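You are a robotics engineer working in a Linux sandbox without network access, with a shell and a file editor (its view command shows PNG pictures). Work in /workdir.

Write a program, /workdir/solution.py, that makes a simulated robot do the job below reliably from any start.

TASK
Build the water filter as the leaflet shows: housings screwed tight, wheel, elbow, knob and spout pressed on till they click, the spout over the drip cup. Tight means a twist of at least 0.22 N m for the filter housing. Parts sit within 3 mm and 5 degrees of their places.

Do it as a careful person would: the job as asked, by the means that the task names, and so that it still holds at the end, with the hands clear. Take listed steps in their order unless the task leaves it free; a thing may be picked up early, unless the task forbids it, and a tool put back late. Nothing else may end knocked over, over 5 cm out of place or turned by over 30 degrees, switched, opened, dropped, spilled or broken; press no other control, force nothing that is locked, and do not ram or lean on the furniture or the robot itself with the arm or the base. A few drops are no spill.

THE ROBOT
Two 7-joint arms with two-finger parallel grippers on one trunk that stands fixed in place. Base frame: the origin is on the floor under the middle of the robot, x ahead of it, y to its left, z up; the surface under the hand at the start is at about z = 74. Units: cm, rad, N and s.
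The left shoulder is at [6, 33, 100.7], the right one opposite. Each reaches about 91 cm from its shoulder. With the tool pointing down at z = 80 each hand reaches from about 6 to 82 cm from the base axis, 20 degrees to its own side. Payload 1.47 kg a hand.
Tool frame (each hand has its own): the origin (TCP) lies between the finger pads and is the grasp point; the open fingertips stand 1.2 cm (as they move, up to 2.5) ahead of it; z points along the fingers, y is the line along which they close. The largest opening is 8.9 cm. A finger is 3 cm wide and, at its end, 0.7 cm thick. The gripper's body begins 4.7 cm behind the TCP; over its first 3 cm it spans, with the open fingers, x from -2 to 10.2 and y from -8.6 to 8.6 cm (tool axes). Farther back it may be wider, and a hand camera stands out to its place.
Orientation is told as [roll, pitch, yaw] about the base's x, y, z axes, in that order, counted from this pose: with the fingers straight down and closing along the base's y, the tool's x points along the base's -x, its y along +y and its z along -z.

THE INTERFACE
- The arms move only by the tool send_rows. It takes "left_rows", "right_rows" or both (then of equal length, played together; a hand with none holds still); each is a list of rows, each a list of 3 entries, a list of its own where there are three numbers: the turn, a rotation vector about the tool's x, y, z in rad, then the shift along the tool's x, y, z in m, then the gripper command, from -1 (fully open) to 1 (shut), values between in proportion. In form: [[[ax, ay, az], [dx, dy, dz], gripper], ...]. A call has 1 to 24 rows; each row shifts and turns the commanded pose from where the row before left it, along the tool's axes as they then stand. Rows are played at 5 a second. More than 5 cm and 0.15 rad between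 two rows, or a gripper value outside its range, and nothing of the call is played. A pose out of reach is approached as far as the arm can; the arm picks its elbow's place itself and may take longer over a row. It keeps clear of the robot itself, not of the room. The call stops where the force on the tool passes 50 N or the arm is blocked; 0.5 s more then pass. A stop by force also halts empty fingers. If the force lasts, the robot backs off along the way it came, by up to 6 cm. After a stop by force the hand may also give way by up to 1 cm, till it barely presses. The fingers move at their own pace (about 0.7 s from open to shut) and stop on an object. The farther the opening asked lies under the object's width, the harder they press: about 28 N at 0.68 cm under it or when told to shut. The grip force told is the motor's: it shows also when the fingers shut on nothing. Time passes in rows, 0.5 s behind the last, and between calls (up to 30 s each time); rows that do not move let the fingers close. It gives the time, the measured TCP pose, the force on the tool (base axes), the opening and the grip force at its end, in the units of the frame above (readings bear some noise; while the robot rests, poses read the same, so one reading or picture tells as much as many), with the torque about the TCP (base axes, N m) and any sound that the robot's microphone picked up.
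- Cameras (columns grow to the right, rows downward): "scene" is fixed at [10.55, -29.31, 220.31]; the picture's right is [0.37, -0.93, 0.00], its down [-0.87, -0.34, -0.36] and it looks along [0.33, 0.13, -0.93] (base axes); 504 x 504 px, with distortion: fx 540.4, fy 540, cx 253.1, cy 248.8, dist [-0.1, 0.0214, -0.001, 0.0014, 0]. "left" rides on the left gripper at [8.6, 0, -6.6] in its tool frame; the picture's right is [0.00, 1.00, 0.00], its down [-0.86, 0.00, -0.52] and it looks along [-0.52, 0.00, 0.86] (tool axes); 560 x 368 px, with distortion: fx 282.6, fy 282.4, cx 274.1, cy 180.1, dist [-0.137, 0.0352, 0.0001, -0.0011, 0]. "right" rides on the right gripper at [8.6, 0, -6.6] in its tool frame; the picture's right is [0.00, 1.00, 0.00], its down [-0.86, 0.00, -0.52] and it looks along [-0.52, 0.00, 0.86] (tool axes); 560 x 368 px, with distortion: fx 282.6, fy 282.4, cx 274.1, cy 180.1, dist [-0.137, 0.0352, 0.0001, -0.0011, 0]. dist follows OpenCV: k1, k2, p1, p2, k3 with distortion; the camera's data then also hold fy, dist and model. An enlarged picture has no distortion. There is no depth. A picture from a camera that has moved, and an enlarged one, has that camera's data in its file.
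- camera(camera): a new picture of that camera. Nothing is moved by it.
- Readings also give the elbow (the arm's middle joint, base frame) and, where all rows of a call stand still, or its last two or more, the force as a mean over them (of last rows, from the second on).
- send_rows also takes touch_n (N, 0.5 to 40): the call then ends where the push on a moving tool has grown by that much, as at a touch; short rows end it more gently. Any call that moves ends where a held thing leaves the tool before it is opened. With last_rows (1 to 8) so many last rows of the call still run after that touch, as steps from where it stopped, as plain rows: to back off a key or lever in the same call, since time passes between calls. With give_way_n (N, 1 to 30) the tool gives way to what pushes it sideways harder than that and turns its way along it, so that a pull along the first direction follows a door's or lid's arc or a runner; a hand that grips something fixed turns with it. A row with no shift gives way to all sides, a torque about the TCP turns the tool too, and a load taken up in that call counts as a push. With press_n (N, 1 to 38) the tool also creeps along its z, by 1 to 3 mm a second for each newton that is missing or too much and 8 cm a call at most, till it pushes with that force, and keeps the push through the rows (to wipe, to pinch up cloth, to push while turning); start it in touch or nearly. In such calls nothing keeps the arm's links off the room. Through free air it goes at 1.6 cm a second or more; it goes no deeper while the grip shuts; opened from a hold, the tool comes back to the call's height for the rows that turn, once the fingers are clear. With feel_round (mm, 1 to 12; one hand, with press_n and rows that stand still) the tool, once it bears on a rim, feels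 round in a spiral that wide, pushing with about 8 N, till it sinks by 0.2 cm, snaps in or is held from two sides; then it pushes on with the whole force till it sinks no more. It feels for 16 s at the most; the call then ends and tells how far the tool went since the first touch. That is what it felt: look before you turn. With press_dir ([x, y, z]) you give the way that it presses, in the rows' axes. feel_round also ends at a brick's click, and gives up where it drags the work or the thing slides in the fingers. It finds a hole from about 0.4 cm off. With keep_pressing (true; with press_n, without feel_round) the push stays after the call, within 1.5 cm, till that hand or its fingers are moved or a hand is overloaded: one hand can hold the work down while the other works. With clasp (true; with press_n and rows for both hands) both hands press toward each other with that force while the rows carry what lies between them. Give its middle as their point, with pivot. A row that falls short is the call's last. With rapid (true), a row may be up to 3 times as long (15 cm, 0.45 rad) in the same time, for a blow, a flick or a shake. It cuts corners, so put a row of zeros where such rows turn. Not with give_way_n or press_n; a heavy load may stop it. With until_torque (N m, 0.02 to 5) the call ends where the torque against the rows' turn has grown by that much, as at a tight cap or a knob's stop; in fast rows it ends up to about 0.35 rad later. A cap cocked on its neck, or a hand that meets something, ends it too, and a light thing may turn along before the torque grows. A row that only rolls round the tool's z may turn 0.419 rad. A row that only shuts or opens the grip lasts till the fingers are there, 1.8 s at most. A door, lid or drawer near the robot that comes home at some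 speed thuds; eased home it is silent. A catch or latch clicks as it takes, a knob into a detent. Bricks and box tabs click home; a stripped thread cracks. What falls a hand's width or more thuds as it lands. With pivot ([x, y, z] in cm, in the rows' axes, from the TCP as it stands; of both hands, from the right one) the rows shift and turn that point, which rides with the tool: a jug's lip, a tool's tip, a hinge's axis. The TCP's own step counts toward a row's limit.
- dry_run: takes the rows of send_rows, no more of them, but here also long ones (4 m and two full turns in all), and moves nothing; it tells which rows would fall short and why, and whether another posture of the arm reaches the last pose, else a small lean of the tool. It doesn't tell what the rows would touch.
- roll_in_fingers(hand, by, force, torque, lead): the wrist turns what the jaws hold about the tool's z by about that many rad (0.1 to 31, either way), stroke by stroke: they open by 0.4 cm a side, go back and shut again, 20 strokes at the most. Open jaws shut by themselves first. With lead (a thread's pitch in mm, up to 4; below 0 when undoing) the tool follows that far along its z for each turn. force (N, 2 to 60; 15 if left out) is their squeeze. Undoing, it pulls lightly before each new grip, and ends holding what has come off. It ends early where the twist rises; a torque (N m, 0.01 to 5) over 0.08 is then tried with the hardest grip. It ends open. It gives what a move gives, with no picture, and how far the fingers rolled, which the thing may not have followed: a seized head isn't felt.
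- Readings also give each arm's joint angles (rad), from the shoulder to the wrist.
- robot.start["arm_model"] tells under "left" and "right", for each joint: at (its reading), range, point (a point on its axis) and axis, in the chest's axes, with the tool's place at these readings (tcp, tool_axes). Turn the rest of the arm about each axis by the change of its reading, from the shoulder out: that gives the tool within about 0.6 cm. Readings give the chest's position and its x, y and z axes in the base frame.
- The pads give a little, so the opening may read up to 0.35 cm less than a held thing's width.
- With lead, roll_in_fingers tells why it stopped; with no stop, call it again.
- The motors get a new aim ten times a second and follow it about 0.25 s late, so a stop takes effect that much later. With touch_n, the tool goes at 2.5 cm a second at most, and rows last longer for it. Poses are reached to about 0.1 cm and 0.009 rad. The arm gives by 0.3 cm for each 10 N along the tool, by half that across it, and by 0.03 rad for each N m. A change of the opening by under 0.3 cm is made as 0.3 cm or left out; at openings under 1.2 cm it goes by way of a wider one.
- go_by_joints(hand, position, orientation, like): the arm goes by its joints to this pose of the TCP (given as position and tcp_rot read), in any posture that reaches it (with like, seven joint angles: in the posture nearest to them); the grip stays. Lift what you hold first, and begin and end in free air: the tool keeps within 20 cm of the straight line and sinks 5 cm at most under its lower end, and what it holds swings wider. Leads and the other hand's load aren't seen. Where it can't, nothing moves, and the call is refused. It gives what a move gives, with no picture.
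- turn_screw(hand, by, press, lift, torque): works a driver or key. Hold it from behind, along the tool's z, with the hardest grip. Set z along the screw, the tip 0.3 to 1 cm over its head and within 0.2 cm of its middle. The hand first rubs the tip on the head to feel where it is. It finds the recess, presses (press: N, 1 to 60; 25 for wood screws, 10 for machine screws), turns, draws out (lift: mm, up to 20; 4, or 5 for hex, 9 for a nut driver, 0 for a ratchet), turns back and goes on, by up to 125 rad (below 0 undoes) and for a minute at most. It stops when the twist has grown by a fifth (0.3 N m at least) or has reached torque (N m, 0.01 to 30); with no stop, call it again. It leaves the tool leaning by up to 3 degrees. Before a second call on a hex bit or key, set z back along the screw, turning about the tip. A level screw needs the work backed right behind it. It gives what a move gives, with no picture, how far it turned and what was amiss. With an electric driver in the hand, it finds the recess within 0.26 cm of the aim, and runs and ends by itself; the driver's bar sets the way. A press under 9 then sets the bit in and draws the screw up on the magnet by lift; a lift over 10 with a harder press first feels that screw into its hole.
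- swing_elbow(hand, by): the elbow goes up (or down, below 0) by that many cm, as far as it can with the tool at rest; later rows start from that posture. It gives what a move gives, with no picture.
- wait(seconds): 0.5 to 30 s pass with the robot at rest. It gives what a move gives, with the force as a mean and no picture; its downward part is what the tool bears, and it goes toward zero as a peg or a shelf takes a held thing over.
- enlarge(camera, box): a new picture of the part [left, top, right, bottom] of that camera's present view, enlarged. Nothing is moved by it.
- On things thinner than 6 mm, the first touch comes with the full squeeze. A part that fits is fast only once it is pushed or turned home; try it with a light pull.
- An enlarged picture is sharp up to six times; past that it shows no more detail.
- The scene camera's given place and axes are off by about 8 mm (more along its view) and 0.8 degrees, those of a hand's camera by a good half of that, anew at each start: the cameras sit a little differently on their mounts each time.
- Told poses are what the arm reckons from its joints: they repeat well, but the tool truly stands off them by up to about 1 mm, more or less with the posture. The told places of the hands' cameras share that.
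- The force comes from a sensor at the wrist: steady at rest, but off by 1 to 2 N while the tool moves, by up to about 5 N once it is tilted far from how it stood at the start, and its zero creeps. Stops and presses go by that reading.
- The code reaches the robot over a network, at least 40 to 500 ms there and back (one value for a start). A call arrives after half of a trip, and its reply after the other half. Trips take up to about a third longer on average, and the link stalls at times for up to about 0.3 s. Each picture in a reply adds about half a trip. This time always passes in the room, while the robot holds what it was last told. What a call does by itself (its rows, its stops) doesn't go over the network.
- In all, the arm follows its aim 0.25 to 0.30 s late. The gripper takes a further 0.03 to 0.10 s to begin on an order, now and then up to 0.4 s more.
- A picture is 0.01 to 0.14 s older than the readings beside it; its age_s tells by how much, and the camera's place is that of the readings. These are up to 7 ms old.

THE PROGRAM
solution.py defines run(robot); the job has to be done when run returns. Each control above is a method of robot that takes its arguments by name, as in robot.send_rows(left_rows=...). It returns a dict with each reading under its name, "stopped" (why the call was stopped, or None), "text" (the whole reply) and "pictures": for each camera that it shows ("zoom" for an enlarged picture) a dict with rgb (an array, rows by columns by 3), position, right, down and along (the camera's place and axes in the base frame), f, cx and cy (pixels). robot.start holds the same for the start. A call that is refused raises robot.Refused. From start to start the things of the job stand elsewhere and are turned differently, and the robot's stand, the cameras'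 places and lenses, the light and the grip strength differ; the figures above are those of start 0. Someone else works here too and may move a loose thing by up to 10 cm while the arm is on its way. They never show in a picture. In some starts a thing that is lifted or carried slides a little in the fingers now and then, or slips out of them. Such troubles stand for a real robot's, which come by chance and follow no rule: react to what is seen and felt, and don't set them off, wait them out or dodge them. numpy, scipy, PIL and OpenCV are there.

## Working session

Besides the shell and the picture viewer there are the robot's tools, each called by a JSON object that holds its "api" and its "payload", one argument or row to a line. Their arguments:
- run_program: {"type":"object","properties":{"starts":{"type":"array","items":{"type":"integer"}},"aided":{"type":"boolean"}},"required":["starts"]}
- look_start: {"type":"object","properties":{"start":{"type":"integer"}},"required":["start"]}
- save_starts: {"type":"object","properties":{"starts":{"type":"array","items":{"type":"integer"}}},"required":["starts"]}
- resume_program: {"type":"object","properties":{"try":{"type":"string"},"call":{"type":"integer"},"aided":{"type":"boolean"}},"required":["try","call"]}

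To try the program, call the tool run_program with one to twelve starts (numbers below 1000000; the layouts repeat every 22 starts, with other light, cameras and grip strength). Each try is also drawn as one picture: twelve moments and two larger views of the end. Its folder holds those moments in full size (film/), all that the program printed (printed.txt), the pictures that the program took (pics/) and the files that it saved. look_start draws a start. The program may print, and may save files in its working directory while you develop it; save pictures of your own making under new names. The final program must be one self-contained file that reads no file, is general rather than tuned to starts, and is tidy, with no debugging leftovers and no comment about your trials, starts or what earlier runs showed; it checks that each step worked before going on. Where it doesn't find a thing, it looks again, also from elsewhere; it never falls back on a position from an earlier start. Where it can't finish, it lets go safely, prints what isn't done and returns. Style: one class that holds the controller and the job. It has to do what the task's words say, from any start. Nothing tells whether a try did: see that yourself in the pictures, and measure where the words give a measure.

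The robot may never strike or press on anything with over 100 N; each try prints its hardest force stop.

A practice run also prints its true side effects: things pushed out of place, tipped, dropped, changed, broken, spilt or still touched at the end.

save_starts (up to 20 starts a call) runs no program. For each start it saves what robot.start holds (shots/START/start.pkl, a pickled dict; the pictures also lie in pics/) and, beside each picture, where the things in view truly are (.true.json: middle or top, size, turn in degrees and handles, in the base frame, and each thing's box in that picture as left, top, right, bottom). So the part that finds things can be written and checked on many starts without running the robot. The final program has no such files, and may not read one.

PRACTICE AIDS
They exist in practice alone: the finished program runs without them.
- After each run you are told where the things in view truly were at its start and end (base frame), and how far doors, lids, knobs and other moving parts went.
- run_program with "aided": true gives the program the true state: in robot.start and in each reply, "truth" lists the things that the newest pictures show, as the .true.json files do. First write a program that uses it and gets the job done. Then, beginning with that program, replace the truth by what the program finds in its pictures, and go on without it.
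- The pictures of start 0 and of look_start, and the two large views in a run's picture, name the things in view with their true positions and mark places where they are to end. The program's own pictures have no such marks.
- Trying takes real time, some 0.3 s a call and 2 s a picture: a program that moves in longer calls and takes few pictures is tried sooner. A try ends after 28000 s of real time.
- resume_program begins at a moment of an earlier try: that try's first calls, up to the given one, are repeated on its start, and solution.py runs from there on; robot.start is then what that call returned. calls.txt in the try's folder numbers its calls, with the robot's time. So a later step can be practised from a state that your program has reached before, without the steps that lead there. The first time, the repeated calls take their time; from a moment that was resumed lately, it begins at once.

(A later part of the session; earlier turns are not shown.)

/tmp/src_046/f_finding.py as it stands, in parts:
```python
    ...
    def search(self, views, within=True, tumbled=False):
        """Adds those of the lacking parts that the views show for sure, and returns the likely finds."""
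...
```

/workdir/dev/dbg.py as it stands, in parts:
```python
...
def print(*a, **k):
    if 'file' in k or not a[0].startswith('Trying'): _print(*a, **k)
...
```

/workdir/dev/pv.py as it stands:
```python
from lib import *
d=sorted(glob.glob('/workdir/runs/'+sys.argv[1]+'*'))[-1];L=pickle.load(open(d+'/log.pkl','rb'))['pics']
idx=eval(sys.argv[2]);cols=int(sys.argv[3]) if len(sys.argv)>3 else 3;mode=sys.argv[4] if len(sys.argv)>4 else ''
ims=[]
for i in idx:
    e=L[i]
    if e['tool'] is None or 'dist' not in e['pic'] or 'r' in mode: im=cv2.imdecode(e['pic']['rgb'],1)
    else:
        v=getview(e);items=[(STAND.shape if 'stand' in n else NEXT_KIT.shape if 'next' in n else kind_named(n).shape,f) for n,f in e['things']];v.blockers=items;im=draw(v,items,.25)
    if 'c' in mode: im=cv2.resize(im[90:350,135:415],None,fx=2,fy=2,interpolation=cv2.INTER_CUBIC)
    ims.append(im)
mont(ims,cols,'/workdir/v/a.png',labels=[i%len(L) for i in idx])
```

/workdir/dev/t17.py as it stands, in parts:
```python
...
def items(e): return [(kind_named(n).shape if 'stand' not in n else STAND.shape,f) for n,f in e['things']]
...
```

```bash
cd /workdir; cat src/b_parts.py
```

```text
# ---------------------------------------------------------------- the kit

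COLOURS = {  # brightness, warmth and greenness beside the table's wood: means, then spreads
    "wood": ((-0.1, 0.03, 0.0), (0.7, 0.17, 0.06)), "white": ((0.4, -0.5, -0.04), (0.35, 0.18, 0.06)),
    "grey": ((-0.3, -0.6, -0.05), (0.35, 0.15, 0.06)), "black": ((-0.75, -0.53, -0.06), (0.45, 0.18, 0.06)),
    "glass": ((0.05, -0.72, -0.03), (0.3, 0.18, 0.06)), "chrome": ((0.1, -0.48, -0.04), (0.7, 0.22, 0.07)),
    "blue": ((-0.4, -1.42, -0.1), (0.5, 0.35, 0.12)), "red": ((-0.25, 0.4, -0.36), (0.5, 0.3, 0.14)),
    "orange": ((-0.25, 0.48, -0.1), (0.5, 0.2, 0.07)), "yellow": ((0.0, 0.65, 0.3), (0.5, 0.35, 0.14)),
    "green": ((-0.5, -0.8, 0.45), (0.5, 0.35, 0.2))}
UPRIGHT, SIDE, OTHER_SIDE, OVER = (0, 0, 0), (0, 90, 0), (0, -90, 0), (0, 180, 0)


def hold(width, span, floors, spins=(0.0,), at=(0, 0, 0), turned=(0, 0, 0), cost=0.0, is_firm=True):
    """A line that the jaws can close on: its width, its span, and the floors the fingers may reach down to.

    A part can be pressed home only by a firm hold.
    """
    return SimpleNamespace(width=width, span=span, floors=floors, spins=spins, cost=cost, is_firm=is_firm,
                           frame=pose(at, turn(np.radians(turned))))


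def clears(shape, tool, gap):
    """Whether the hand, at this pose in a shape's frame, stays off the shape."""
    return distance_to(hand_shape(gap), carry(inverse(tool), shape.skin[:500])).min() > 0


def grasps_of(shape, holds, leans=range(-90, 91, 15), setbacks=(0, 0.75, 1.5)):
    """The tool poses in which a shape can be gripped, the best first."""
    grasps = []
    for hold, lean, back in product(holds, np.radians(leans), setbacks):
        side, tip, axes = 1 if lean >= 0 else -1, fingertip(hold.width), turn(Y * lean) @ FINGERS_DOWN
        for (rank, floor), spin in product(enumerate(hold.floors), hold.spins):
            corner = np.array([side * (1.55 * np.cos(2 * lean) + back), 0, floor])
            tool = pose(corner - axes @ [-1.55 * side, 0, tip], axes)
            x, _, z = carry(inverse(tool), np.outer(np.linspace(*hold.span, 20), Z)).T
            covered = np.mean((np.abs(x) < 1.3) & (z < tip) & (z > tip - 4.3))
            tool = hold.frame @ yawed((0, 0, 0), spin) @ tool
            if covered > 0.45 and clears(shape, tool, hold.width + 0.3):
                cost = hold.cost + 0.5 * rank + 1.5 * abs(lean) + 0.3 * (side < 0) + 0.5 * back + 2 * (1 - covered)
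                grasps.append(SimpleNamespace(tool=tool, width=hold.width, cost=cost, is_firm=hold.is_firm, is_rough=False))
    return sorted(grasps, key=lambda grasp: grasp.cost)


def shun(kind, failed):
    """Makes a grasp that went wrong, and those like it, a later choice."""
    for grasp in kind.grasps:
        grasp.cost += 2 * (grasp.width == failed.width and np.abs(grasp.tool - failed.tool)[:3, :3].max() < 0.4)
    kind.grasps.sort(key=lambda grasp: grasp.cost)


def straight_grasps(kind):
    return [grasp for grasp in kind.grasps if grasp.tool[2, 2] < -0.999]


def rough_grasps(thing):
    """Grasps across a thing's outline as it lies, from any side; it may turn as the jaws close."""
    points, holds = carry(thing.frame, thing.kind.shape.skin), []
    low, top = points[:, 2].min(), points[:, 2].max()
    floor = max(low + 0.2, (low + top) / 2 - 0.6)
    for spin, offset in product(np.arange(12) * np.pi / 12, (0, -0.7, 0.7)):
        x, y, _ = (points @ turn(Z * spin)).T
        if np.ptp(y) < WIDEST - 1.2:
            middle = turn(Z * spin) @ (x.mean() + offset, (y.min() + y.max()) / 2, 0)
            holds.append(hold(round(np.ptp(y), 1), (floor, min(top, floor + 2)), (floor,), (spin, spin + np.pi), middle,
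                              cost=np.ptp(y) + 2 * abs(offset)))
            holds[-1].frame = inverse(thing.frame) @ holds[-1].frame
    grasps = grasps_of(thing.kind.shape, holds, (0, 15, 30, -30, 45), [0])
    return [SimpleNamespace(**{**vars(grasp), "is_rough": True}) for grasp in grasps]


def kind(name, holds=(), symmetry=24, rests=(UPRIGHT,), tumbles=(), raised=(), reversible=False, **solids):
    """A kind of thing, with its solids by colour.

    rests are the turns that it may be laid out in on the table, tumbles those that it may fall into,
    raised the heights at which it may stand on a holder, twins the moves after which it looks the same.
    """
    shape = shape_of([solid for group in solids.values() for solid in group])
    coats = [skin(shape_of(group), 0.2) for group in solids.values()]
    tints = np.repeat([list(COLOURS).index(colour) for colour in solids], [len(coat) for coat in coats])
    order = np.random.default_rng(0).permutation(len(tints))
    shape.skin, shape.tints = np.vstack(coats)[order], tints[order]
    rests, tumbles = ([pose(-Z * (shape.skin @ tilt[2]).min() * (tilt[2, 2] < 1), tilt) for tilt in map(turn, np.radians(turns))]
                      for turns in (rests, tumbles))
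    flips = [np.eye(4), pose(Z * shape.skin[:, 2].max(), turn(Y * np.pi))][:1 + reversible]
    return SimpleNamespace(name=name, solids=solids, shape=shape, middle=shape.skin.mean(0), symmetry=symmetry,
                           rests=rests, tumbles=tumbles, raised=[pose(Z * height) for height in raised],
                           grasps=grasps_of(shape, holds), twins=np.vstack([flip @ turns_of(symmetry) for flip in flips]))


def astride(width):
    """A kind of thing whose grasps set the lower edges of the fingertips down beside it, this far apart."""
    spot = kind("spot to press round", symmetry=2, grey=[tube(0, 0.1, 0.1)])
    for lean in np.radians((0, 15, -15, 30, -30, 50)):
        axes = turn(Y * lean) @ FINGERS_DOWN
        tool = pose(-axes @ (-1.55 * np.sign(lean), 0, fingertip(width)), axes)
        spot.grasps.append(SimpleNamespace(tool=tool, width=width, cost=4 * abs(lean)))
    return spot


def bend(middle, radius, first, last, thickness):
    """A pipe's bend in the y-z plane, as short tubes."""
    angles = np.linspace(first, last, 5)
    knots = middle + radius * np.c_[0 * angles, np.cos(angles), np.sin(angles)]
    return [tube(0, np.linalg.norm(b - a), thickness, at=a, along=b - a, has_rims=False) for a, b in zip(knots, knots[1:])]


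STAGES = [np.array([x, 0.6, 0]) for x in (-10.83, -2.53, 5.77)]
INLET, OUTLET = np.array([-16.22, 0.6, 0]), np.array([13.59, 2.0, 0])
VALVE, HOLDER = np.array([16.02, -2.79, 0]), np.array([13.59, -8.4, 0])

BASE = kind("base", symmetry=1,
            white=[box((-18.02, -4.75, 0.45), (18.02, 4.75, 2.52)), box((-17.7, -4.44, 2.5), (17.7, 4.44, 2.8), has_rims=False),
                   tube(2.8, 4.7, 1.09, 0.6, OUTLET), tube(2.8, 4.32, 0.99, 0.48, INLET),
                   tube(0.3, 1.4, 3.43, 2.96, HOLDER), tube(0.3, 0.7, 2.96, at=HOLDER, has_rims=False),
                   *(tube(2.8, 4.29, 2.24, 1.93, at) for at in STAGES)],
            blue=[tube(2.8, 4.57, 0.61, at=at) for at in STAGES],
            chrome=[tube(2.8, 3.2, 0.86, at=VALVE), tube(3.2, 4.23, 0.4, at=VALVE)])
RING = kind("sealing ring", [hold(0.98, (0.08, 0.5), (0.08,), (0, np.pi), Y * 2.26)], raised=[1.2], reversible=True,
            red=[tube(0, 0.4, 2.78, 2.32)])
SEDIMENT, CARBON, MINERAL = (
    kind(f"{name} cartridge", [hold(3.56, (4.4, 7), (4.4,)), hold(3.56, (2.4, 5), (2.4,), cost=1.0)], rests=[UPRIGHT, SIDE],
         reversible=True, **{colour: [tube(0, 6.87, 1.78, 0.64)]})
    for name, colour in (("sediment", "white"), ("carbon", "black"), ("mineral", "orange")))
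CAP = kind("cartridge cap", [hold(1.38, (1.25, 2.15), (1.25,)), hold(4.32, (0.25, 1), (0.25,), cost=1.0),
                             hold(4.32, (-0.75, 0), (-0.75, -1.2), turned=OVER, cost=2.0)], tumbles=[(0, 144, 0)],
           blue=[*hollow(0, 0.98, 2.16, 1.88, 0.68), tube(0.98, 2.12, 0.68)])
HOUSING = kind("filter housing", [hold(5.5, (7.1, 9.25), (7.1,)), hold(5.38, (3.6, 6.2), (3.6,), cost=1.0),
                                  hold(5.38, (-3.4, -0.8), (-3.4,), turned=OVER, cost=2.0)], rests=[UPRIGHT, SIDE],
               glass=[tube(0, 6.97, 2.69)], white=[tube(6.97, 9.3, 2.75), tube(9.3, 10.72, 0.59)])
BAR = kind("top bar", [hold(2.56, (1.2, 2.75), (1.2,), np.arange(6) * np.pi / 6)], symmetry=2, tumbles=[(90, 0, 0)],
           blue=[tube(0, 2.72, 1.3, 0.64), *(solid for side in (-1, 1) for solid in (
               tube(0, 1.12, 1.3, 0.64, X * side * 8.3), box((side * 4.15 - 3.1, -0.79, 0.1), (side * 4.15 + 3.1, 0.79, 1.04))))])
KNOB = kind("knob", [hold(2.34, (0.5, 2.0), (0.5,)), hold(2.34, (-1.5, 0), (-1.5,), turned=OVER, cost=2.0)],
            rests=[UPRIGHT, SIDE], tumbles=[OVER], green=hollow(0, 1.98, 1.17, 0.4, 1.3))
WHEEL = kind("wheel", [hold(3.2, (1.1, 2.1), (1.1, 0.5)), hold(3.2, (-2.05, -1.05), (-2.05, -2.7), turned=OVER, cost=2.0),
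                       hold(2.15, (-0.5, 0.5), (-0.7,), at=Z * 1.07, turned=(90, 0, 0), cost=2.5)],
             rests=[UPRIGHT, SIDE, OVER], raised=[1.4], yellow=[tube(0, 1.0, 0.59), tube(1.0, 2.11, 1.61)])
ELBOW = kind("elbow", [hold(1.8, (1.6, 3.5), (1.6,), (np.pi / 2, -np.pi / 2)),
                       hold(3.3, (2.0, 3.35), (1.6, 1.0, 0.4), (0, np.pi), Y * 0.74, cost=0.5),
                       *(hold(3.3, (-0.6, 0.6), (-0.75,), (0, np.pi), (0, 0.74, 2.67), side, 1.5) for side in (SIDE, OTHER_SIDE)),
                       *(hold(3.55, (-0.45, 0.45), (-0.75,), (np.pi / 2, -np.pi / 2), Z * 1.78, side, 2.5) for side in (SIDE, OTHER_SIDE)),
                       *(hold(width, (-0.35, 0.35), (-0.75,), (spin, spin + np.pi), at, side, 3.0) for side in (SIDE, OTHER_SIDE)
                         for width, spin, at in ((1.0, 0, Z * 0.35), (1.46, np.pi / 2, (0, 1.9, 2.67))))],
             symmetry=1, rests=[SIDE, OTHER_SIDE], raised=[1.13],
             grey=[tube(0, 1.27, 0.5), tube(1.27, 3.55, 0.9),
                   tube(0.6, 2.05, 0.63, at=Z * 2.67, along=Y, has_rims=False),
                   tube(2.05, 2.39, 0.73, at=Z * 2.67, along=Y, has_rims=False)])
COLLAR = kind("spout collar", [hold(3.54, (0.25, 1.3), (0.25,)), hold(3.54, (-1.3, 0), (-1.3,), turned=OVER, cost=2.0)],
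              tumbles=[(0, 111, 0), OVER], chrome=[tube(0, 1.3, 1.75, 1.13), tube(1.3, 1.92, 1.42, 1.13)])
CUP = kind("drip cup", [hold(5.82, (0.9, 2.15), (0.9,)), hold(5.82, (-1.6, 0), (-1.6,), turned=OVER, cost=2.0)],
           tumbles=[SIDE, OVER], grey=hollow(2.13, 0, 2.91, 2.6, 1.83))
GRID = kind("drip grid", [hold(5.1, (1.7, 2.55), (1.9, 0.5)), hold(5.1, (-2, 0), (-2,), turned=OVER, cost=2.0)],
            tumbles=[SIDE, OVER], chrome=hollow(0, 2.5, 2.54, 2.3, 2.3))
SPOUT = kind("spout", [hold(1.2, (7.6, 10.6), (7.5,), [-np.pi / 2]), hold(1.2, (7.6, 10.6), (7.5,), [np.pi / 2], cost=5.0),
                       *(hold(1.2, (12.4, 13.6), (11.5,), (np.pi / 2, -np.pi / 2), Y * y, cost=2.0, is_firm=False) for y in (-4.5, -6.5)),
                       hold(1.2, (5, 7.5), (5,), (0, np.pi), cost=6.0, is_firm=False),
                       *(hold(1.2, (-0.3, 0.4), (-0.45,), (spin, spin + np.pi), at, side, 9.0, False) for side in (SIDE, OTHER_SIDE)
                         for spin, at in ((np.pi / 2, (0, -5.2, 13)), (0, (0, -10.5, 9.4)), (0, Z * 9)))],
             symmetry=1, rests=[SIDE, OTHER_SIDE], raised=[0.6],
             chrome=[tube(0, 1.8, 0.6), tube(1.8, 2.3, 1.3), tube(2.3, 2.55, 1.06), tube(2.55, 10, 0.6, has_rims=False),
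                     *bend(np.array([0, -3, 10]), 3, 0, np.pi / 2, 0.6),
                     tube(3, 7.5, 0.6, at=Z * 13, along=-Y, has_rims=False),
                     *bend(np.array([0, -7.5, 10]), 3, np.pi / 2, np.pi, 0.6),
                     tube(8.4, 10, 0.6, at=Y * -10.5, has_rims=False)])
NECK = SPOUT.shape.skin[SPOUT.shape.skin[:, 2] > 2.6]
STAND = kind("spout's stand", symmetry=1, wood=[box((-2.55, -17.8, 0), (2.55, 2.5, 2.4))],
             black=[tube(2.4, 2.41, 0.56, at=Y * -9.7), tube(2.4, 2.41, 0.66, at=Y * -15.2)])
NEXT_KIT = kind("kit next to the filter's", symmetry=1, wood=[box((-1.7, -4.9, 0), (6.6, 16, 2.4))],
                green=[tube(2.4, 7.7, 0.5, at=Y * y) for y in (0, 6, 12)],
                chrome=[tube(2.4, top, radius, at=(4.7, y, 0), has_rims=False)
                        for top, radius in ((10, 1.3), (14.9, 0.7)) for y in (-3.1, 2.9, 8.9)],
                white=[box((12.6, -8.2, 0), (21.1, -3.8, 8.2)), box((12.5, 0.1, 0), (24.7, 16, 1.5))])
SEARCH_ORDER = [[BAR, RING, CAP, MINERAL, KNOB, WHEEL, HOUSING], [CUP, SEDIMENT, CARBON, GRID, COLLAR], [ELBOW, SPOUT]]


def thing_at(kind, frame, score=1.0, flat=True):
    """A thing as it is known: where it is, how sure that is, and whether it rests on the table or a holder."""
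    return SimpleNamespace(kind=kind, frame=frame, score=score, flat=flat, is_examined=False)


def among(item, items):
    return any(item is other for other in items)


def seat(kind, at, height, depth, drop=0.0, clicks=False):
    """A part's place on the base, how deep it goes in there, and how far above it the fingers let go."""
    frame = pose(at + Z * height)
    return SimpleNamespace(kind=kind, frame=frame, frames=frame @ turns_of(kind.symmetry), depth=depth, drop=drop, clicks=clicks)


TIGHT = 0.3
SEATS = [*(seat(RING, at, 2.8, 0.2, drop=1.65) for at in STAGES),
         *(seat(kind, at, 2.8, 1.8) for kind, at in zip((SEDIMENT, CARBON, MINERAL), STAGES)),
         *(seat(CAP, at, 9.0, 0.8) for at in STAGES),
         *(seat(HOUSING, at, 3.3, 7.5, drop=0.6) for at in STAGES),
         seat(BAR, STAGES[1], 12.68, 1.4), seat(KNOB, VALVE, 3.1, 1.2, clicks=True),
         seat(ELBOW, INLET, 3.05, 1.3, clicks=True), seat(WHEEL, STAGES[1], 14.45, 1.0, clicks=True),
         seat(COLLAR, OUTLET, 2.8, 1.95), seat(CUP, HOLDER, 0.77, 0.7), seat(GRID, HOLDER, 1.15, 1.8),
         seat(SPOUT, OUTLET, 2.9, 1.9, clicks=True)]


def built(seats):
    """The base with a part in each of these seats, as one kind of thing."""
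    solids = dict(BASE.solids)
    for seat in seats:
        for colour, group in seat.kind.solids.items():
            solids[colour] = solids.get(colour, []) + [solid._replace(frame=seat.frame @ solid.frame) for solid in group]
    return kind("base", symmetry=1, **solids)


def last_seat(kind):
    return [seat for seat in SEATS if seat.kind is kind][-1]
```

```bash
cd /workdir; grep -n -A22 "^592 go_b" runs/046_start98/out.txt | cut -c1-200; cd dev; python pv.py 046_start98 "[125,126,127,128]" 2
```

```text
1144:592 go_b r  p [36.52 -4.2  91.84] F [ 0.6  0.6 -0.9] M [-0.11  0.08 -0.03] g 1.2 27.6 
1145-593 pic 126 right
1146-    load [-0.03 -0.09  0.  ] [ 0.01  0.   -0.  ] 0.74
1147-    load [-0.02 -0.09 -0.  ] [0.01 0.   0.01] 0.71
1148-    load [-0.37 -0.1   0.52] [ 0.01 -0.01  0.  ] 0.68
1149-    refit base [0.12 0.08 0.  ] 0.78
1150-    off [ 0.04  0.03 -4.63]
1151-594 send r {'touch_n': 8} p [36.66 -4.29 89.54] F [ 0.5  0.3 -1.2] M [-0.09  0.07 -0.02] g 1.2 27.8 
1152-595 pic 127 right
1153-    load [-0.01  0.    0.01] [-0. -0. -0.] 0.71
1154-    load [-0.01  0.09 -0.05] [-0.01  0.   -0.01] 0.7
1155-    load [-0.41  0.03  0.55] [-0.   -0.02  0.  ] 0.63
1156-    refit base [-0.01  0.    0.  ] 0.77
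1157-    off [-0.05  0.04 -2.31]
1158-596 send r {'touch_n': 8} p [36.65 -4.17 89.57] F [ 0.4  0.5 -0.9] M [-0.11  0.05 -0.01] g 1.2 27.3 
1159-597 send r {'touch_n': 5} p [36.7  -4.1  87.66] F [0.5 1.1 0.1] M [-0.08  0.07 -0.01] g 1.2 27.9 stopped in row 12 (right hand): TOUCH
1160-    height [0.03 0.1  0.43]
1161-598 send r {'press_n': 16} p [36.71 -4.05 87.65] F [-2.5 -2.4 16. ] M [-0.24  0.36 -0.04] g 1.2 27.9 
1162-599 send r {'press_n': 22} p [36.75 -4.04 87.62] F [-2.6 -3.4 20.4] M [-0.3   0.4  -0.06] g 1.2 27.9 
1163-600 send r {'press_n': 28} p [36.8  -4.   87.55] F [-4.5 -5.6 26.4] M [-0.34  0.54 -0.07] g 1.2 28.5 
1164-601 send r {'press_n': 36} p [36.78 -3.87 86.76] F [-6.4 -5.5 30.6] M [-0.49  0.64 -0.1 ] g 1.2 27.7 
1165-    FAILURE the spout did not click
1166-602 send r {'touch_n': 15} p [36.63 -4.17 89.25] F [-0.3  0.7 -1.2] M [-0.13 -0.05  0.  ] g 1.2 28.1 
```

View /workdir/v/a.png

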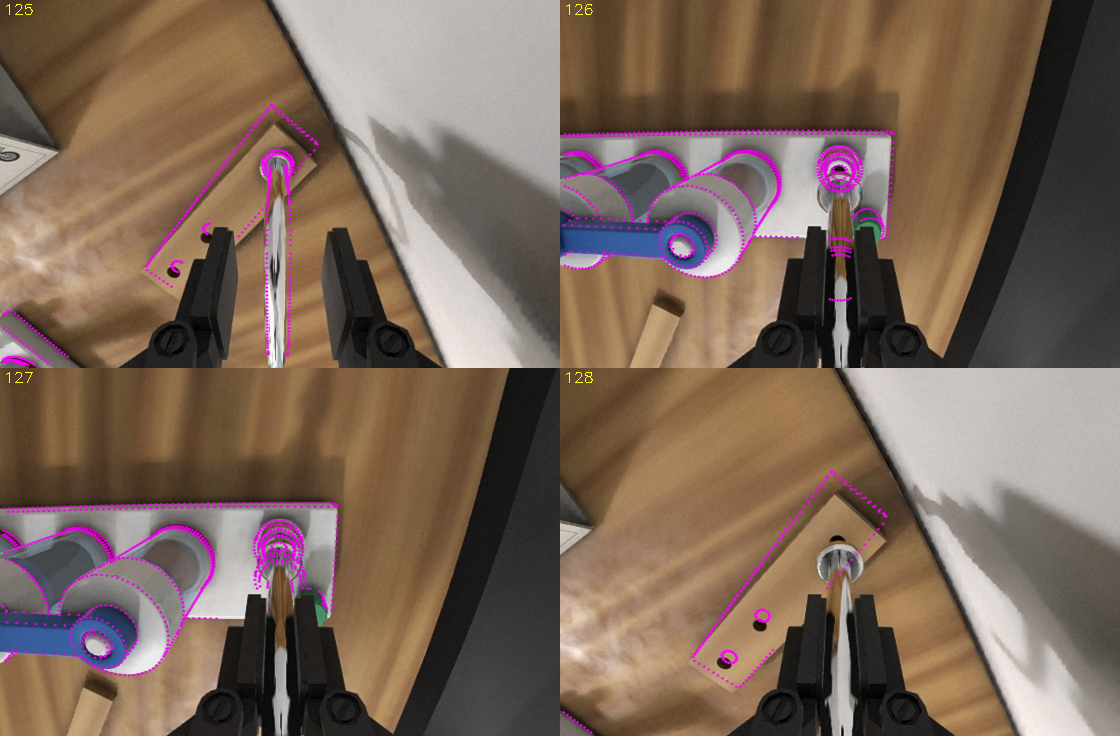

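```bash
cd /workdir; for d in runs/04[56]_*; do echo "== $d"; awk '/TAKE spout/{t=$0; buf=""} /press_n|height|off \[/{buf=buf "\n" substr($0,1,150)} /PLACED spout \[|spout did not click/{print t buf; print $0; buf=""}' $d/out.txt | sed -e "s/{'press_n': //; s/send//; s/ M \[[^]]*\]//" | grep -v "off \[" | cut -c1-130; done
```

```text
== runs/045_start88
    TAKE spout right cost 6.8 lean 15 w 1.2 [ 71.47 -54.19  74.6 ]
    height [ 0.02 -0.04  1.85]
647  r 8, 'feel_round': 3} p [ 68.51 -27.03  87.36] F [0.5 0.3 0.2] g 1.22 27.7 the right tool went since the fi
    height 0.11550196991677808
    height [0.08 0.02 1.88]
655  r 8, 'feel_round': 4} p [ 68.32 -27.23  87.3 ] F [0.7 0.8 0.4] g 1.22 28.0 the right tool went since the fi
    height 0.36159950330605284
657  r 16} p [ 68.66 -27.31  87.16] F [-0.4 -1.2 15.9] g 1.22 28.0 heard: snap heard: snap
    PLACED spout [13.63  2.12  2.89] tilt 0.7 yaw -1.2 0.58
== runs/045_start89
== runs/045_start90
== runs/045_start91
    TAKE spout right cost 1.1 lean 15 w 1.2 [ 68.94 -41.57  74.59]
    height [-0.08  0.03  1.58]
561  r 8, 'feel_round': 3} p [ 66.6  -17.08  87.29] F [-0.2  3.4  6.4] g 1.2 24.2 the right tool went since the fir
    height 0.040484914405794825
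563  r 16} p [ 66.68 -17.09  87.25] F [-2.6  1.8 16. ] g 1.2 23.5 
564  r 22} p [ 66.68 -17.04  87.15] F [-5.5  1.3 21.5] g 1.2 24.5 heard: snap heard: snap
    PLACED spout [13.54  1.9   2.56] tilt 0.7 yaw 1.2 0.76
== runs/045_start92
    TAKE spout right cost 1.2 lean 15 w 1.2 [ 71.35 -42.18  74.65]
    height [-0.06  0.06  1.61]
575  r 8, 'feel_round': 3} p [ 67.47 -16.75  87.43] F [ 0.1 -1.1  0. ] g 1.2 24.5 the right tool went since the 
    height 0.17193001556601928
577  r 16} p [ 67.76 -16.73  87.36] F [-3.  -2.1 14.7] g 1.2 25.0 
578  r 22} p [ 67.67 -16.78  87.22] F [-8.5 -4.6 21.2] g 1.2 25.7 heard: snap heard: snap
    PLACED spout [13.56  1.95  2.85] tilt 0.1 yaw 0.4 0.72
== runs/045_start93
    TAKE spout right cost 1.9 lean 15 w 1.2 [ 72.12 -39.46  74.6 ]
    height [0.02 0.02 0.23]
593  r 16} p [34.2  -2.82 87.2 ] F [-4.9 -6.8 16.7] g 1.21 23.2 heard: snap heard: snap
    PLACED spout [13.62  1.91  2.55] tilt 0.5 yaw 1.0 0.7
== runs/045_start94
== runs/045_start95
== runs/045_start96
    TAKE spout right cost 5.8 lean 15 w 1.2 [ 70.26 -42.9   74.58]
    height [-0.12 -0.04  1.62]
516  r 8, 'feel_round': 3} p [65.45  4.66 87.45] F [-0.2  0.1  1.7] g 1.19 27.5 the right tool went since the fi
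    height 0.08709771538281075
518  r 16} p [65.51  4.71 87.38] F [-3.6 -2.1 14.5] g 1.19 28.1 
519  r 22} p [65.43  4.84 87.26] F [-8.4 -3.5 21.1] g 1.19 27.9 heard: snap heard: snap
    PLACED spout [13.57  1.89  2.7 ] tilt 0.6 yaw -0.4 0.73
== runs/045_start97
    TAKE spout right cost 15.9 lean 15 w 1.2 [ 69.52 -44.14  74.64]
    height [-0.04  0.05  1.56]
588  r 8, 'feel_round': 3} p [ 64.53 -17.15  87.18] F [-2.8 -1.9  8. ] g 1.2 28.0 the right tool went since the 
    height 0.0199487743708886
590  r 16} p [ 64.55 -17.29  87.02] F [-7.6 -4.7 14.6] g 1.2 27.5 heard: snap heard: snap
    PLACED spout [13.5   1.89  2.57] tilt 0.7 yaw 1.7 0.71
== runs/046_start100
    TAKE spout right cost 1.9 lean 15 w 1.2 [ 71.87 -42.99  74.62]
    height [0.03 0.06 1.68]
546  r 8, 'feel_round': 3} p [38.35 -4.92 87.34] F [-1.5 -3.7  9. ] g 1.21 27.9 the right tool went since the fi
    height 0.1519485346124867
548  r 16} p [38.4  -4.88 87.32] F [-3.  -5.  15.1] g 1.21 28.0 
549  r 22} p [38.44 -4.88 87.23] F [-5.  -8.1 21.3] g 1.21 27.8 heard: snap heard: snap
    PLACED spout [13.55  1.86  2.61] tilt 0.8 yaw 1.4 0.67
== runs/046_start101
    TAKE spout right cost 1.2 lean 15 w 1.2 [ 70.58 -43.16  74.59]
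    height [-0.04  0.07  1.59]
550  r 8, 'feel_round': 3} p [ 66.17 -17.02  87.39] F [-0.4 -0.6 -0.3] g 1.2 28.1 the right tool went since the 
    height 0.15564613910186154
552  r 16} p [ 66.38 -17.    87.32] F [-4.2 -2.2 14.9] g 1.2 28.3 
553  r 22} p [ 66.35 -17.05  87.23] F [-8.6 -3.9 20.8] g 1.2 28.3 heard: snap heard: snap
    PLACED spout [13.62  1.88  2.49] tilt 0.6 yaw 0.5 0.75
== runs/046_start102
    TAKE spout right cost 6.5 lean 15 w 1.2 [ 71.61 -44.32  74.6 ]
    height [0.02 0.   1.83]
596  r 8, 'feel_round': 3} p [ 66.29 -17.2   87.42] F [-0.2 -0.2  1.3] g 1.19 27.9 the right tool went since the fi
    height 0.18586768297966216
598  r 16} p [ 66.5  -17.05  87.25] F [-3.  -0.8 14.2] g 1.19 28.2 heard: snap heard: snap
    PLACED spout [13.44  2.04  2.74] tilt 0.3 yaw 2.0 0.73
== runs/046_start103
    TAKE spout right cost 2.7 lean 15 w 1.2 [ 71.49 -42.29  74.61]
    height [-0.14  0.02  1.57]
571  r 8, 'feel_round': 3} p [ 65.82 -16.97  87.39] F [-3.8 -4.4  9.6] g 1.19 28.0 the right tool went since the
    height 0.0809495171769754
573  r 16} p [ 65.99 -16.94  87.34] F [-4.1 -4.6 14.7] g 1.19 27.7 
574  r 22} p [ 65.93 -17.15  87.17] F [-11.9  -8.9  21.3] g 1.19 27.9 heard: snap heard: snap
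    PLACED spout [13.66  1.86  2.47] tilt 0.6 yaw 4.9 0.7
== runs/046_start89
    TAKE spout right cost 1.6 lean 15 w 1.2 [ 69.9  -47.45  74.63]
    height [-0.13  0.02  1.69]
678  r 8, 'feel_round': 3} p [ 65.58 -22.08  87.46] F [0.1 0.  0.1] g 1.22 27.7 the right tool went since the first
    height 0.17253878581354343
680  r 16} p [ 65.87 -21.99  87.39] F [-2.9 -1.2 15. ] g 1.22 28.0 
681  r 22} p [ 65.85 -22.01  87.27] F [-8.7 -1.6 21.9] g 1.22 27.9 heard: snap heard: snap
    PLACED spout [13.55  1.92  2.76] tilt 0.3 yaw 1.7 0.73
== runs/046_start90
    TAKE spout right cost 1.9 lean 15 w 1.2 [ 71.29 -42.64  74.62]
    height [-0.14  0.    1.57]
679  r 8, 'feel_round': 3} p [ 66.59 -16.58  87.39] F [-0.1 -0.2  0.8] g 1.2 28.3 the right tool went since the fir
    height 0.16907877554785955
681  r 16} p [ 66.8  -16.5   87.31] F [-3.9 -2.  15.4] g 1.2 27.8 
682  r 22} p [ 66.76 -16.61  87.21] F [-10.1  -4.   21.4] g 1.2 27.7 heard: snap heard: snap
    PLACED spout [13.59  1.89  2.68] tilt 0.4 yaw 0.2 0.72
== runs/046_start94
    TAKE spout right cost 2.7 lean 15 w 1.2 [ 70.96 -42.45  74.6 ]
    height [-0.1  -0.03  1.66]
670  r 8, 'feel_round': 3} p [ 65.69 -17.    87.32] F [-0.2  0.8  1.2] g 1.22 25.8 the right tool went since the
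    height 0.15801538500568313
672  r 16} p [ 65.89 -16.99  87.25] F [-3.4  0.  14.2] g 1.22 25.6 
673  r 22} p [ 65.92 -17.    87.11] F [-8.8 -1.7 21.2] g 1.22 25.9 heard: snap heard: snap
    PLACED spout [13.56  1.75  2.31] tilt 1.2 yaw 0.9 0.7
== runs/046_start95
    TAKE spout right cost 2.4 lean 15 w 1.2 [ 71.34 -42.52  74.67]
    height [-0.05 -0.05  1.68]
542  r 8, 'feel_round': 3} p [ 65.95 -18.6   87.44] F [ 0.4 -0.2  1.1] g 1.2 28.1 the right tool went since the 
    height 0.2546702470956319
544  r 16} p [ 66.19 -18.55  87.38] F [-3.2 -1.6 15.1] g 1.2 28.4 
545  r 22} p [ 66.15 -18.58  87.26] F [-7.4 -2.9 20.9] g 1.2 26.8 heard: snap heard: snap
    PLACED spout [13.56  1.85  2.49] tilt 0.6 yaw 0.8 0.76
== runs/046_start98
    TAKE spout right cost 3.7 lean 14 w 1.2 [ 68.67 -43.73  74.62]
    height [0.03 0.1  0.43]
598  r 16} p [36.71 -4.05 87.65] F [-2.5 -2.4 16. ] g 1.2 27.9 
599  r 22} p [36.75 -4.04 87.62] F [-2.6 -3.4 20.4] g 1.2 27.9 
600  r 28} p [36.8  -4.   87.55] F [-4.5 -5.6 26.4] g 1.2 28.5 
601  r 36} p [36.78 -3.87 86.76] F [-6.4 -5.5 30.6] g 1.2 27.7 
    FAILURE the spout did not click
== runs/046_start99
    TAKE spout right cost 1.2 lean 15 w 1.2 [ 71.46 -47.65  74.58]
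    height [ 0.02 -0.08  0.19]
528  r 16} p [56.01  4.5  87.29] F [-6.5 -4.7 15.5] g 1.21 28.0 heard: snap heard: snap
    PLACED spout [13.65  1.85  2.47] tilt 0.8 yaw -0.8 0.69
```

```bash
cd /workdir; for d in 045_start93 046_start100 046_start99 046_start95 046_start103 046_start98; do echo "== $d"; awk '/TAKE spout/{t=$0; buf=""} /press_n|height|touch_n.: [58]}|load/{buf=buf "\n" substr($0,1,150)} /PLACED spout \[|spout did not click/{print t buf; print $0; buf=""}' runs/$d/out.txt | sed -e "s/{'press_n': //; s/send//" | cut -c1-120 | tail -12; done; grep -n "spout" runs/046_start98/calls.txt | head; ls runs/046_start98 runs/046_start98/film
```

```text
== 045_start93
    load [ 0.   -0.01  0.  ] [ 0. -0.  0.] 0.74
    load [-0.01 -0.01 -0.01] [ 0. -0.  0.] 0.71
    load [-0.31 -0.    0.49] [ 0.   -0.01  0.01] 0.67
589  r {'touch_n': 8} p [34.21 -2.72 89.49] F [ 0.8 -0.1  0.2] M [ 0.02  0.09 -0.07] g 1.21 24.3 
    load [-0.05 -0.03 -0.  ] [ 0.  0. -0.] 0.73
    load [-0.09 -0.03  0.01] [-0.   -0.   -0.02] 0.68
    load [-0.38 -0.01  0.51] [-0.   -0.01 -0.02] 0.65
591  r {'touch_n': 8} p [34.26 -2.72 89.52] F [0.5 0.1 0.1] M [ 0.    0.05 -0.06] g 1.21 23.6 
592  r {'touch_n': 5} p [34.23 -2.71 87.41] F [ 0.2 -0.6  1.7] M [ 0.06  0.07 -0.06] g 1.21 23.3 stopped in row 14 (righ
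    height [0.02 0.02 0.23]
593  r 16} p [34.2  -2.82 87.2 ] F [-4.9 -6.8 16.7] M [-0.13  0.12 -0.09] g 1.21 23.2 heard: snap heard: snap
    PLACED spout [13.62  1.91  2.55] tilt 0.5 yaw 1.0 0.7
== 046_start100
    load [-0.38  0.01  0.55] [ 0.   -0.02  0.01] 0.65
544  r {'touch_n': 8} p [38.28 -5.05 89.55] F [ 0.  -0.1 -0.9] M [-0.04  0.02  0.03] g 1.21 27.9 
545  r {'touch_n': 5} p [38.27 -5.08 88.85] F [-0.5  0.6 -0.1] M [0.   0.11 0.02] g 1.21 28.1 stopped in row 6 (right ha
    height [0.03 0.06 1.68]
546  r 8, 'feel_round': 3} p [38.35 -4.92 87.34] F [-1.5 -3.7  9. ] M [-0.3   0.18  0.02] g 1.21 27.9 the right tool wen
    load [-0.08 -0.02  0.  ] [ 0. -0.  0.] 0.73
    load [-0.09 -0.05 -0.04] [ 0.01 -0.01  0.02] 0.69
    load [-0.46  0.01  0.54] [-0.   -0.02  0.  ] 0.65
    height 0.1519485346124867
548  r 16} p [38.4  -4.88 87.32] F [-3.  -5.  15.1] M [-0.38  0.33  0.01] g 1.21 28.0 
549  r 22} p [38.44 -4.88 87.23] F [-5.  -8.1 21.3] M [-0.24  0.41  0.04] g 1.21 27.8 heard: snap heard: snap
    PLACED spout [13.55  1.86  2.61] tilt 0.8 yaw 1.4 0.67
== 046_start99
    load [-0.16 -0.04 -0.  ] [ 0. -0.  0.] 0.73
    load [-0.22 -0.05 -0.05] [ 0.01 -0.02  0.01] 0.71
    load [-0.58 -0.04  0.52] [ 0.01 -0.03  0.01] 0.66
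524  r {'touch_n': 8} p [55.98  4.54 89.69] F [ 0.7  0.5 -1.3] M [-0.06  0.14  0.  ] g 1.21 28.0 
    load [ 0.1  -0.08 -0.01] [ 0.01  0.   -0.  ] 0.74
    load [ 0.14 -0.08 -0.05] [ 0.01  0.01 -0.01] 0.72
    load [-0.21 -0.07  0.5 ] [ 0.01 -0.   -0.  ] 0.66
526  r {'touch_n': 8} p [55.98  4.47 89.51] F [ 1.   0.5 -1.1] M [-0.05  0.17  0.01] g 1.21 27.4 
527  r {'touch_n': 5} p [56.01  4.44 87.44] F [ 0.3  0.2 -0.2] M [-0.13  0.12  0.02] g 1.21 28.1 stopped in row 14 (righ
    height [ 0.02 -0.08  0.19]
528  r 16} p [56.01  4.5  87.29] F [-6.5 -4.7 15.5] M [-0.3   0.28  0.02] g 1.21 28.0 heard: snap heard: snap
    PLACED spout [13.65  1.85  2.47] tilt 0.8 yaw -0.8 0.69
== 046_start95
    load [-0.23  0.08  0.53] [-0.01 -0.    0.01] 0.67
540  r {'touch_n': 8} p [ 65.87 -18.63  89.47] F [ 0.2  0.1 -0.2] M [-0.06  0.04 -0.04] g 1.2 28.0 
541  r {'touch_n': 5} p [ 65.86 -18.61  88.85] F [-0.3 -0.2 -0.8] M [ 0.    0.16 -0.01] g 1.2 27.3 stopped in row 6 (rig
    height [-0.05 -0.05  1.68]
542  r 8, 'feel_round': 3} p [ 65.95 -18.6   87.44] F [ 0.4 -0.2  1.1] M [-0.01  0.05 -0.02] g 1.2 28.1 the right tool w
    load [-0.1  -0.05 -0.  ] [ 0. -0.  0.] 0.75
    load [-0.1  -0.06 -0.02] [ 0.01 -0.01  0.01] 0.71
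    load [-0.42 -0.06  0.57] [ 0.01 -0.02  0.  ] 0.71
    height 0.2546702470956319
544  r 16} p [ 66.19 -18.55  87.38] F [-3.2 -1.6 15.1] M [-0.2   0.18 -0.04] g 1.2 28.4 
545  r 22} p [ 66.15 -18.58  87.26] F [-7.4 -2.9 20.9] M [-0.13  0.11 -0.06] g 1.2 26.8 heard: snap heard: snap
    PLACED spout [13.56  1.85  2.49] tilt 0.6 yaw 0.8 0.76
== 046_start103
    load [-0.32  0.12  0.51] [-0.02 -0.01 -0.02] 0.68
569  r {'touch_n': 8} p [ 65.56 -17.1   89.55] F [-0.8 -0.5  0. ] M [ 0.07 -0.1   0.04] g 1.19 28.1 
570  r {'touch_n': 5} p [ 65.51 -17.09  88.82] F [-1.4 -0.5 -0.1] M [ 0.07 -0.05  0.04] g 1.19 28.2 stopped in row 6 (ri
    height [-0.14  0.02  1.57]
571  r 8, 'feel_round': 3} p [ 65.82 -16.97  87.39] F [-3.8 -4.4  9.6] M [-0.24  0.1  -0.01] g 1.19 28.0 the right tool 
    load [-0.24  0.07 -0.01] [-0.01 -0.   -0.  ] 0.76
    load [-0.29  0.09  0.01] [-0.01 -0.02 -0.01] 0.72
    load [-0.02  0.02  0.56] [-0.    0.02 -0.01] 0.59
    height 0.0809495171769754
573  r 16} p [ 65.99 -16.94  87.34] F [-4.1 -4.6 14.7] M [-0.28 -0.06 -0.01] g 1.19 27.7 
574  r 22} p [ 65.93 -17.15  87.17] F [-11.9  -8.9  21.3] M [ 0.19 -0.13  0.02] g 1.19 27.9 heard: snap heard: snap
    PLACED spout [13.66  1.86  2.47] tilt 0.6 yaw 4.9 0.7
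== 046_start98
594  r {'touch_n': 8} p [36.66 -4.29 89.54] F [ 0.5  0.3 -1.2] M [-0.09  0.07 -0.02] g 1.2 27.8 
    load [-0.01  0.    0.01] [-0. -0. -0.] 0.71
    load [-0.01  0.09 -0.05] [-0.01  0.   -0.01] 0.7
    load [-0.41  0.03  0.55] [-0.   -0.02  0.  ] 0.63
596  r {'touch_n': 8} p [36.65 -4.17 89.57] F [ 0.4  0.5 -0.9] M [-0.11  0.05 -0.01] g 1.2 27.3 
597  r {'touch_n': 5} p [36.7  -4.1  87.66] F [0.5 1.1 0.1] M [-0.08  0.07 -0.01] g 1.2 27.9 stopped in row 12 (right ha
    height [0.03 0.1  0.43]
598  r 16} p [36.71 -4.05 87.65] F [-2.5 -2.4 16. ] M [-0.24  0.36 -0.04] g 1.2 27.9 
599  r 22} p [36.75 -4.04 87.62] F [-2.6 -3.4 20.4] M [-0.3   0.4  -0.06] g 1.2 27.9 
600  r 28} p [36.8  -4.   87.55] F [-4.5 -5.6 26.4] M [-0.34  0.54 -0.07] g 1.2 28.5 
601  r 36} p [36.78 -3.87 86.76] F [-6.4 -5.5 30.6] M [-0.49  0.64 -0.1 ] g 1.2 27.7 
    FAILURE the spout did not click
runs/046_start98:
calls.txt
film
film.png
log.pkl
out.txt
pics
printed.txt
solution.py

runs/046_start98/film:
00_0s.png
01_38s.png
02_78s.png
03_130s.png
04_189s.png
05_266s.png
06_416s.png
07_703s.png
08_965s.png
09_1130s.png
10_1322s.png
11_1492s.png
```

```bash
cd /workdir; sed -n 594,602p runs/046_start98/calls.txt | cut -c1-200; cat > solution.py <<'EOF'
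import numpy as np
from scipy.spatial.transform import Rotation
FD = np.diag([-1., 1, -1])
def run(robot):
    st = robot.start
    def show(tag, r):
        print(tag, r['right_position'], r['right_tcp_rot'], r['right_wrist_force'], r['right_moment'], [l for l in r['text'].split('\n') if 'heard' in l or 'first touch' in l])
        for t in r.get('truth') or []:
            if 'filter spout' in t['name'] or 'collar' in t['name']: print('   ', t['name'], t['centre'], t['tilt'], t['yaw'], t['foot_top_z'])
    R = Rotation.from_euler('xyz', st['right_tcp_rot']).as_matrix() @ FD
    down = (-R[2]).tolist()
    still = [[0,0,0],[0,0,0],1]
    show('start', st)
    show('scene', robot.camera(camera='scene'))
    show('cam', robot.camera(camera='right'))
    show('p16', robot.send_rows(right_rows=[still]*5, press_n=16, press_dir=down))
    show('feel', robot.send_rows(right_rows=[still]*3, press_n=22, feel_round=3, press_dir=down))
    show('scene', robot.camera(camera='scene'))
    show('p22', robot.send_rows(right_rows=[still]*5, press_n=22, press_dir=down))
    show('scene', robot.camera(camera='scene'))
EOF
```

```text
594 1287.6 s send_rows
595 1287.7 s camera
596 1289.2 s send_rows
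597 1292.2 s send_rows
598 1293.8 s send_rows
599 1295.4 s send_rows
600 1297.0 s send_rows
601 1298.6 s send_rows
602 1300.8 s send_rows
```

{"api": "resume_program", "payload": {
  "try": "runs/046_start98",
  "call": 597,
  "aided": true
}}

```text
start 98: the program crashed; ended at 1292 s after 1 calls; force stops 0; side effects: wf spout is still touched; picture: runs/047_start98/film.png
truly, at the start (base frame, cm): water filter base middle [49.5, 1.7, 76.4], turned -172.0 degrees; sealing ring middle [60.8, 31.5, 75.4], turned 68.0 degrees; sediment cartridge middle [74.0, 9.2, 77.5], turned 4.0 degrees; cartridge cap middle [66.0, -13.3, 75.1], turned -150.0 degrees; sealing ring middle [58.0, 24.6, 75.4], turned 68.0 degrees; carbon cartridge middle [72.2, 36.3, 77.5], turned 15.0 degrees; cartridge cap middle [84.1, -33.6, 75.1], turned -143.0 degrees; sealing ring middle [55.3, 17.6, 75.4], turned 68.0 degrees; mineral cartridge middle [45.7, 22.9, 77.5], turned -135.0 degrees; cartridge cap middle [90.3, -43.3, 75.1], turned -47.0 degrees; top bar middle [74.7, -6.6, 75.4], turned -77.0 degrees; spout collar middle [53.0, -17.5, 75.0], turned -96.0 degrees; drip cup middle [48.0, -43.1, 75.1], turned 97.0 degrees; drip grid middle [56.2, -36.9, 75.3], turned -166.0 degrees; filter housing middle [43.1, 34.8, 76.7], turned 115.0 degrees; filter housing middle [74.9, 25.1, 76.7], turned 83.0 degrees
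truly, at the end (base frame, cm): water filter base middle [49.5, 1.8, 76.4], turned -173.0 degrees; sealing ring middle [44.3, -3.1, 77.0], turned -150.0 degrees; sediment cartridge middle [60.8, -0.9, 80.3], turned 101.0 degrees; cartridge cap middle [60.8, -1.0, 84.1], turned -67.0 degrees; sealing ring middle [60.8, -0.8, 77.0], turned -150.0 degrees; carbon cartridge middle [52.6, -2.0, 80.3], turned 127.0 degrees; cartridge cap middle [52.6, -2.0, 84.1], turned -151.0 degrees; sealing ring middle [52.6, -2.0, 77.0], turned -136.0 degrees; mineral cartridge middle [44.3, -3.1, 80.3], turned 23.0 degrees; cartridge cap middle [44.4, -3.1, 84.1], turned -1.0 degrees; top bar middle [52.6, -1.9, 88.1], turned 7.0 degrees; spout collar middle [36.7, -5.4, 77.8], turned 122.0 degrees; filter housing middle [60.8, -0.9, 82.7], turned 39.0 degrees; filter housing middle [52.5, -1.9, 82.7], turned 125.0 degrees; filter housing middle [44.3, -3.0, 82.7], turned 157.0 degrees; month wheel middle [52.6, -1.9, 89.6], turned -153.0 degrees
start [36.71, -4.13, 87.66] [0.001, 0.256, 1.693] [0.5, 1.1, 0.1] [-0.08, 0.07, -0.01] []
    spout collar [36.7, -5.4, 77.8] 0 122.0 [76.8, 78.7]
Traceback (most recent call last):
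  File "solution.py", line 14, in run
    show('scene', robot.camera(camera='scene'))
    ~~~~^^^^^^^^^^^^^^^^^^^^^^^^^^^^^^^^^^^^^^^
  File "solution.py", line 7, in show
    print(tag, r['right_position'], r['right_tcp_rot'], r['right_wrist_force'], r['right_moment'], [l for l in r['text'].split('\n') if 'heard' in l or 'first touch' in l])
               ~^^^^^^^^^^^^^^^^^^
KeyError: 'right_position'
```

```bash
cd /workdir; python - <<'EOF'
s=open('solution.py').read()
s=s.replace("        print(tag, r['right_position']","        if 'right_position' in r: print(tag, r['right_position']")
s=s.replace("if 'filter spout' in t['name'] or 'collar' in t['name']","if 'spout' in t['name']")
s=s.replace("    show('cam', robot.camera(camera='right'))\n","    show('cam', robot.camera(camera='right'))\n    show('z', robot.enlarge(camera='right', box=[220,130,340,230]))\n")
open('solution.py','w').write(s)
EOF
```

```text
(no output)
```

{"api": "resume_program", "payload": {
  "try": "runs/046_start98",
  "call": 597,
  "aided": true
}}

```text
start 98: the program ran to its end; ended at 1303 s after 8 calls; force stops 0; side effects: wf spout is still touched; picture: runs/048_start98/film.png
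truly, at the start (base frame, cm): water filter base middle [49.5, 1.7, 76.4], turned -172.0 degrees; sealing ring middle [60.8, 31.5, 75.4], turned 68.0 degrees; sediment cartridge middle [74.0, 9.2, 77.5], turned 4.0 degrees; cartridge cap middle [66.0, -13.3, 75.1], turned -150.0 degrees; sealing ring middle [58.0, 24.6, 75.4], turned 68.0 degrees; carbon cartridge middle [72.2, 36.3, 77.5], turned 15.0 degrees; cartridge cap middle [84.1, -33.6, 75.1], turned -143.0 degrees; sealing ring middle [55.3, 17.6, 75.4], turned 68.0 degrees; mineral cartridge middle [45.7, 22.9, 77.5], turned -135.0 degrees; cartridge cap middle [90.3, -43.3, 75.1], turned -47.0 degrees; top bar middle [74.7, -6.6, 75.4], turned -77.0 degrees; spout collar middle [53.0, -17.5, 75.0], turned -96.0 degrees; drip cup middle [48.0, -43.1, 75.1], turned 97.0 degrees; drip grid middle [56.2, -36.9, 75.3], turned -166.0 degrees; filter housing middle [43.1, 34.8, 76.7], turned 115.0 degrees; filter housing middle [74.9, 25.1, 76.7], turned 83.0 degrees
truly, at the end (base frame, cm): water filter base middle [49.5, 1.9, 76.4], turned -173.0 degrees; sealing ring middle [44.3, -3.0, 77.0], turned -150.0 degrees; sediment cartridge middle [60.8, -0.9, 80.3], turned 101.0 degrees; cartridge cap middle [60.8, -0.9, 84.1], turned -67.0 degrees; sealing ring middle [60.8, -0.8, 77.0], turned -150.0 degrees; carbon cartridge middle [52.6, -2.0, 80.3], turned 127.0 degrees; cartridge cap middle [52.6, -2.0, 84.1], turned -151.0 degrees; sealing ring middle [52.6, -2.0, 77.0], turned -136.0 degrees; mineral cartridge middle [44.3, -3.0, 80.3], turned 23.0 degrees; cartridge cap middle [44.4, -3.1, 84.1], turned -1.0 degrees; top bar middle [52.6, -1.8, 88.1], turned 7.0 degrees; spout collar middle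 [36.7, -5.4, 77.8], turned 122.0 degrees; drip cup middle [35.4, 5.1, 75.9], turned 135.0 degrees; drip grid middle [35.5, 5.0, 76.5], turned -83.0 degrees; filter housing middle [60.8, -0.8, 82.7], turned 39.0 degrees; filter housing middle [52.5, -1.9, 82.7], turned 125.0 degrees
start [36.71, -4.13, 87.66] [0.001, 0.256, 1.693] [0.5, 1.1, 0.1] [-0.08, 0.07, -0.01] []
    spout collar [36.7, -5.4, 77.8] 0 122.0 [76.8, 78.7]
    spout collar [36.7, -5.4, 77.8] 0 122.0 [76.8, 78.7]
    spout collar [36.7, -5.4, 77.8] 0 122.0 [76.8, 78.7]
    spout collar [36.7, -5.4, 77.8] 0 122.0 [76.8, 78.7]
p16 [36.76, -4.03, 87.65] [0.002, 0.265, 1.691] [-2.6, -2.1, 14.4] [-0.24, 0.32, -0.05] []
    spout collar [36.7, -5.4, 77.8] 0 122.0 [76.8, 78.7]
feel [36.69, -4.61, 87.28] [-0.009, 0.253, 1.703] [0.9, 0.4, -0.8] [-0.08, 0.01, 0.02] ['the right tool went since the first touch: [-0.06, -0.57, -0.38]', 'heard: snap']
    spout collar [36.7, -5.4, 77.8] 0 122.0 [76.8, 78.7]
    spout collar [36.7, -5.4, 77.8] 0 122.0 [76.8, 78.7]
p22 [36.7, -4.6, 87.27] [-0.007, 0.255, 1.701] [-6.8, -8.0, 21.9] [-0.25, 0.17, 0.02] []
    spout collar [36.7, -5.4, 77.8] 0 122.0 [76.8, 78.7]
    spout collar [36.7, -5.4, 77.8] 0 122.0 [76.8, 78.7]
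```

```bash
cd /workdir; cat > dev/clk.py <<'EOF'
import glob, re, collections
C = collections.defaultdict(collections.Counter)
for f in sorted(glob.glob('/workdir/runs/0[34]*/out.txt')):
    kind = None
    for l in open(f):
        m = re.match(r'\s+TAKE (.*?) (left|right)', l)
        if m: kind = m[1]
        if 'heard: snap' in l:
            m = re.search(r"\{.*\}", l)
            C[kind][m[0] if m else None] += 1
        if 'did not click' in l: C[kind]['FAIL ' + f[14:26]] += 1
for k, c in C.items(): print(k, dict(c))
EOF
python dev/clk.py
```

```text
knob {"{'press_n': 28}": 4, "{'press_n': 22}": 31, "{'press_n': 16}": 17}
elbow {"{'press_n': 22}": 25, "{'press_n': 16}": 20}
wheel {"{'press_n': 22}": 27, "{'press_n': 16}": 16, "{'press_n': 28}": 1}
spout {"{'press_n': 22}": 27, 'FAIL 031_start24/': 1, "{'press_n': 16}": 11, 'FAIL 035_start32/': 1, 'FAIL 046_start98/': 1}
```

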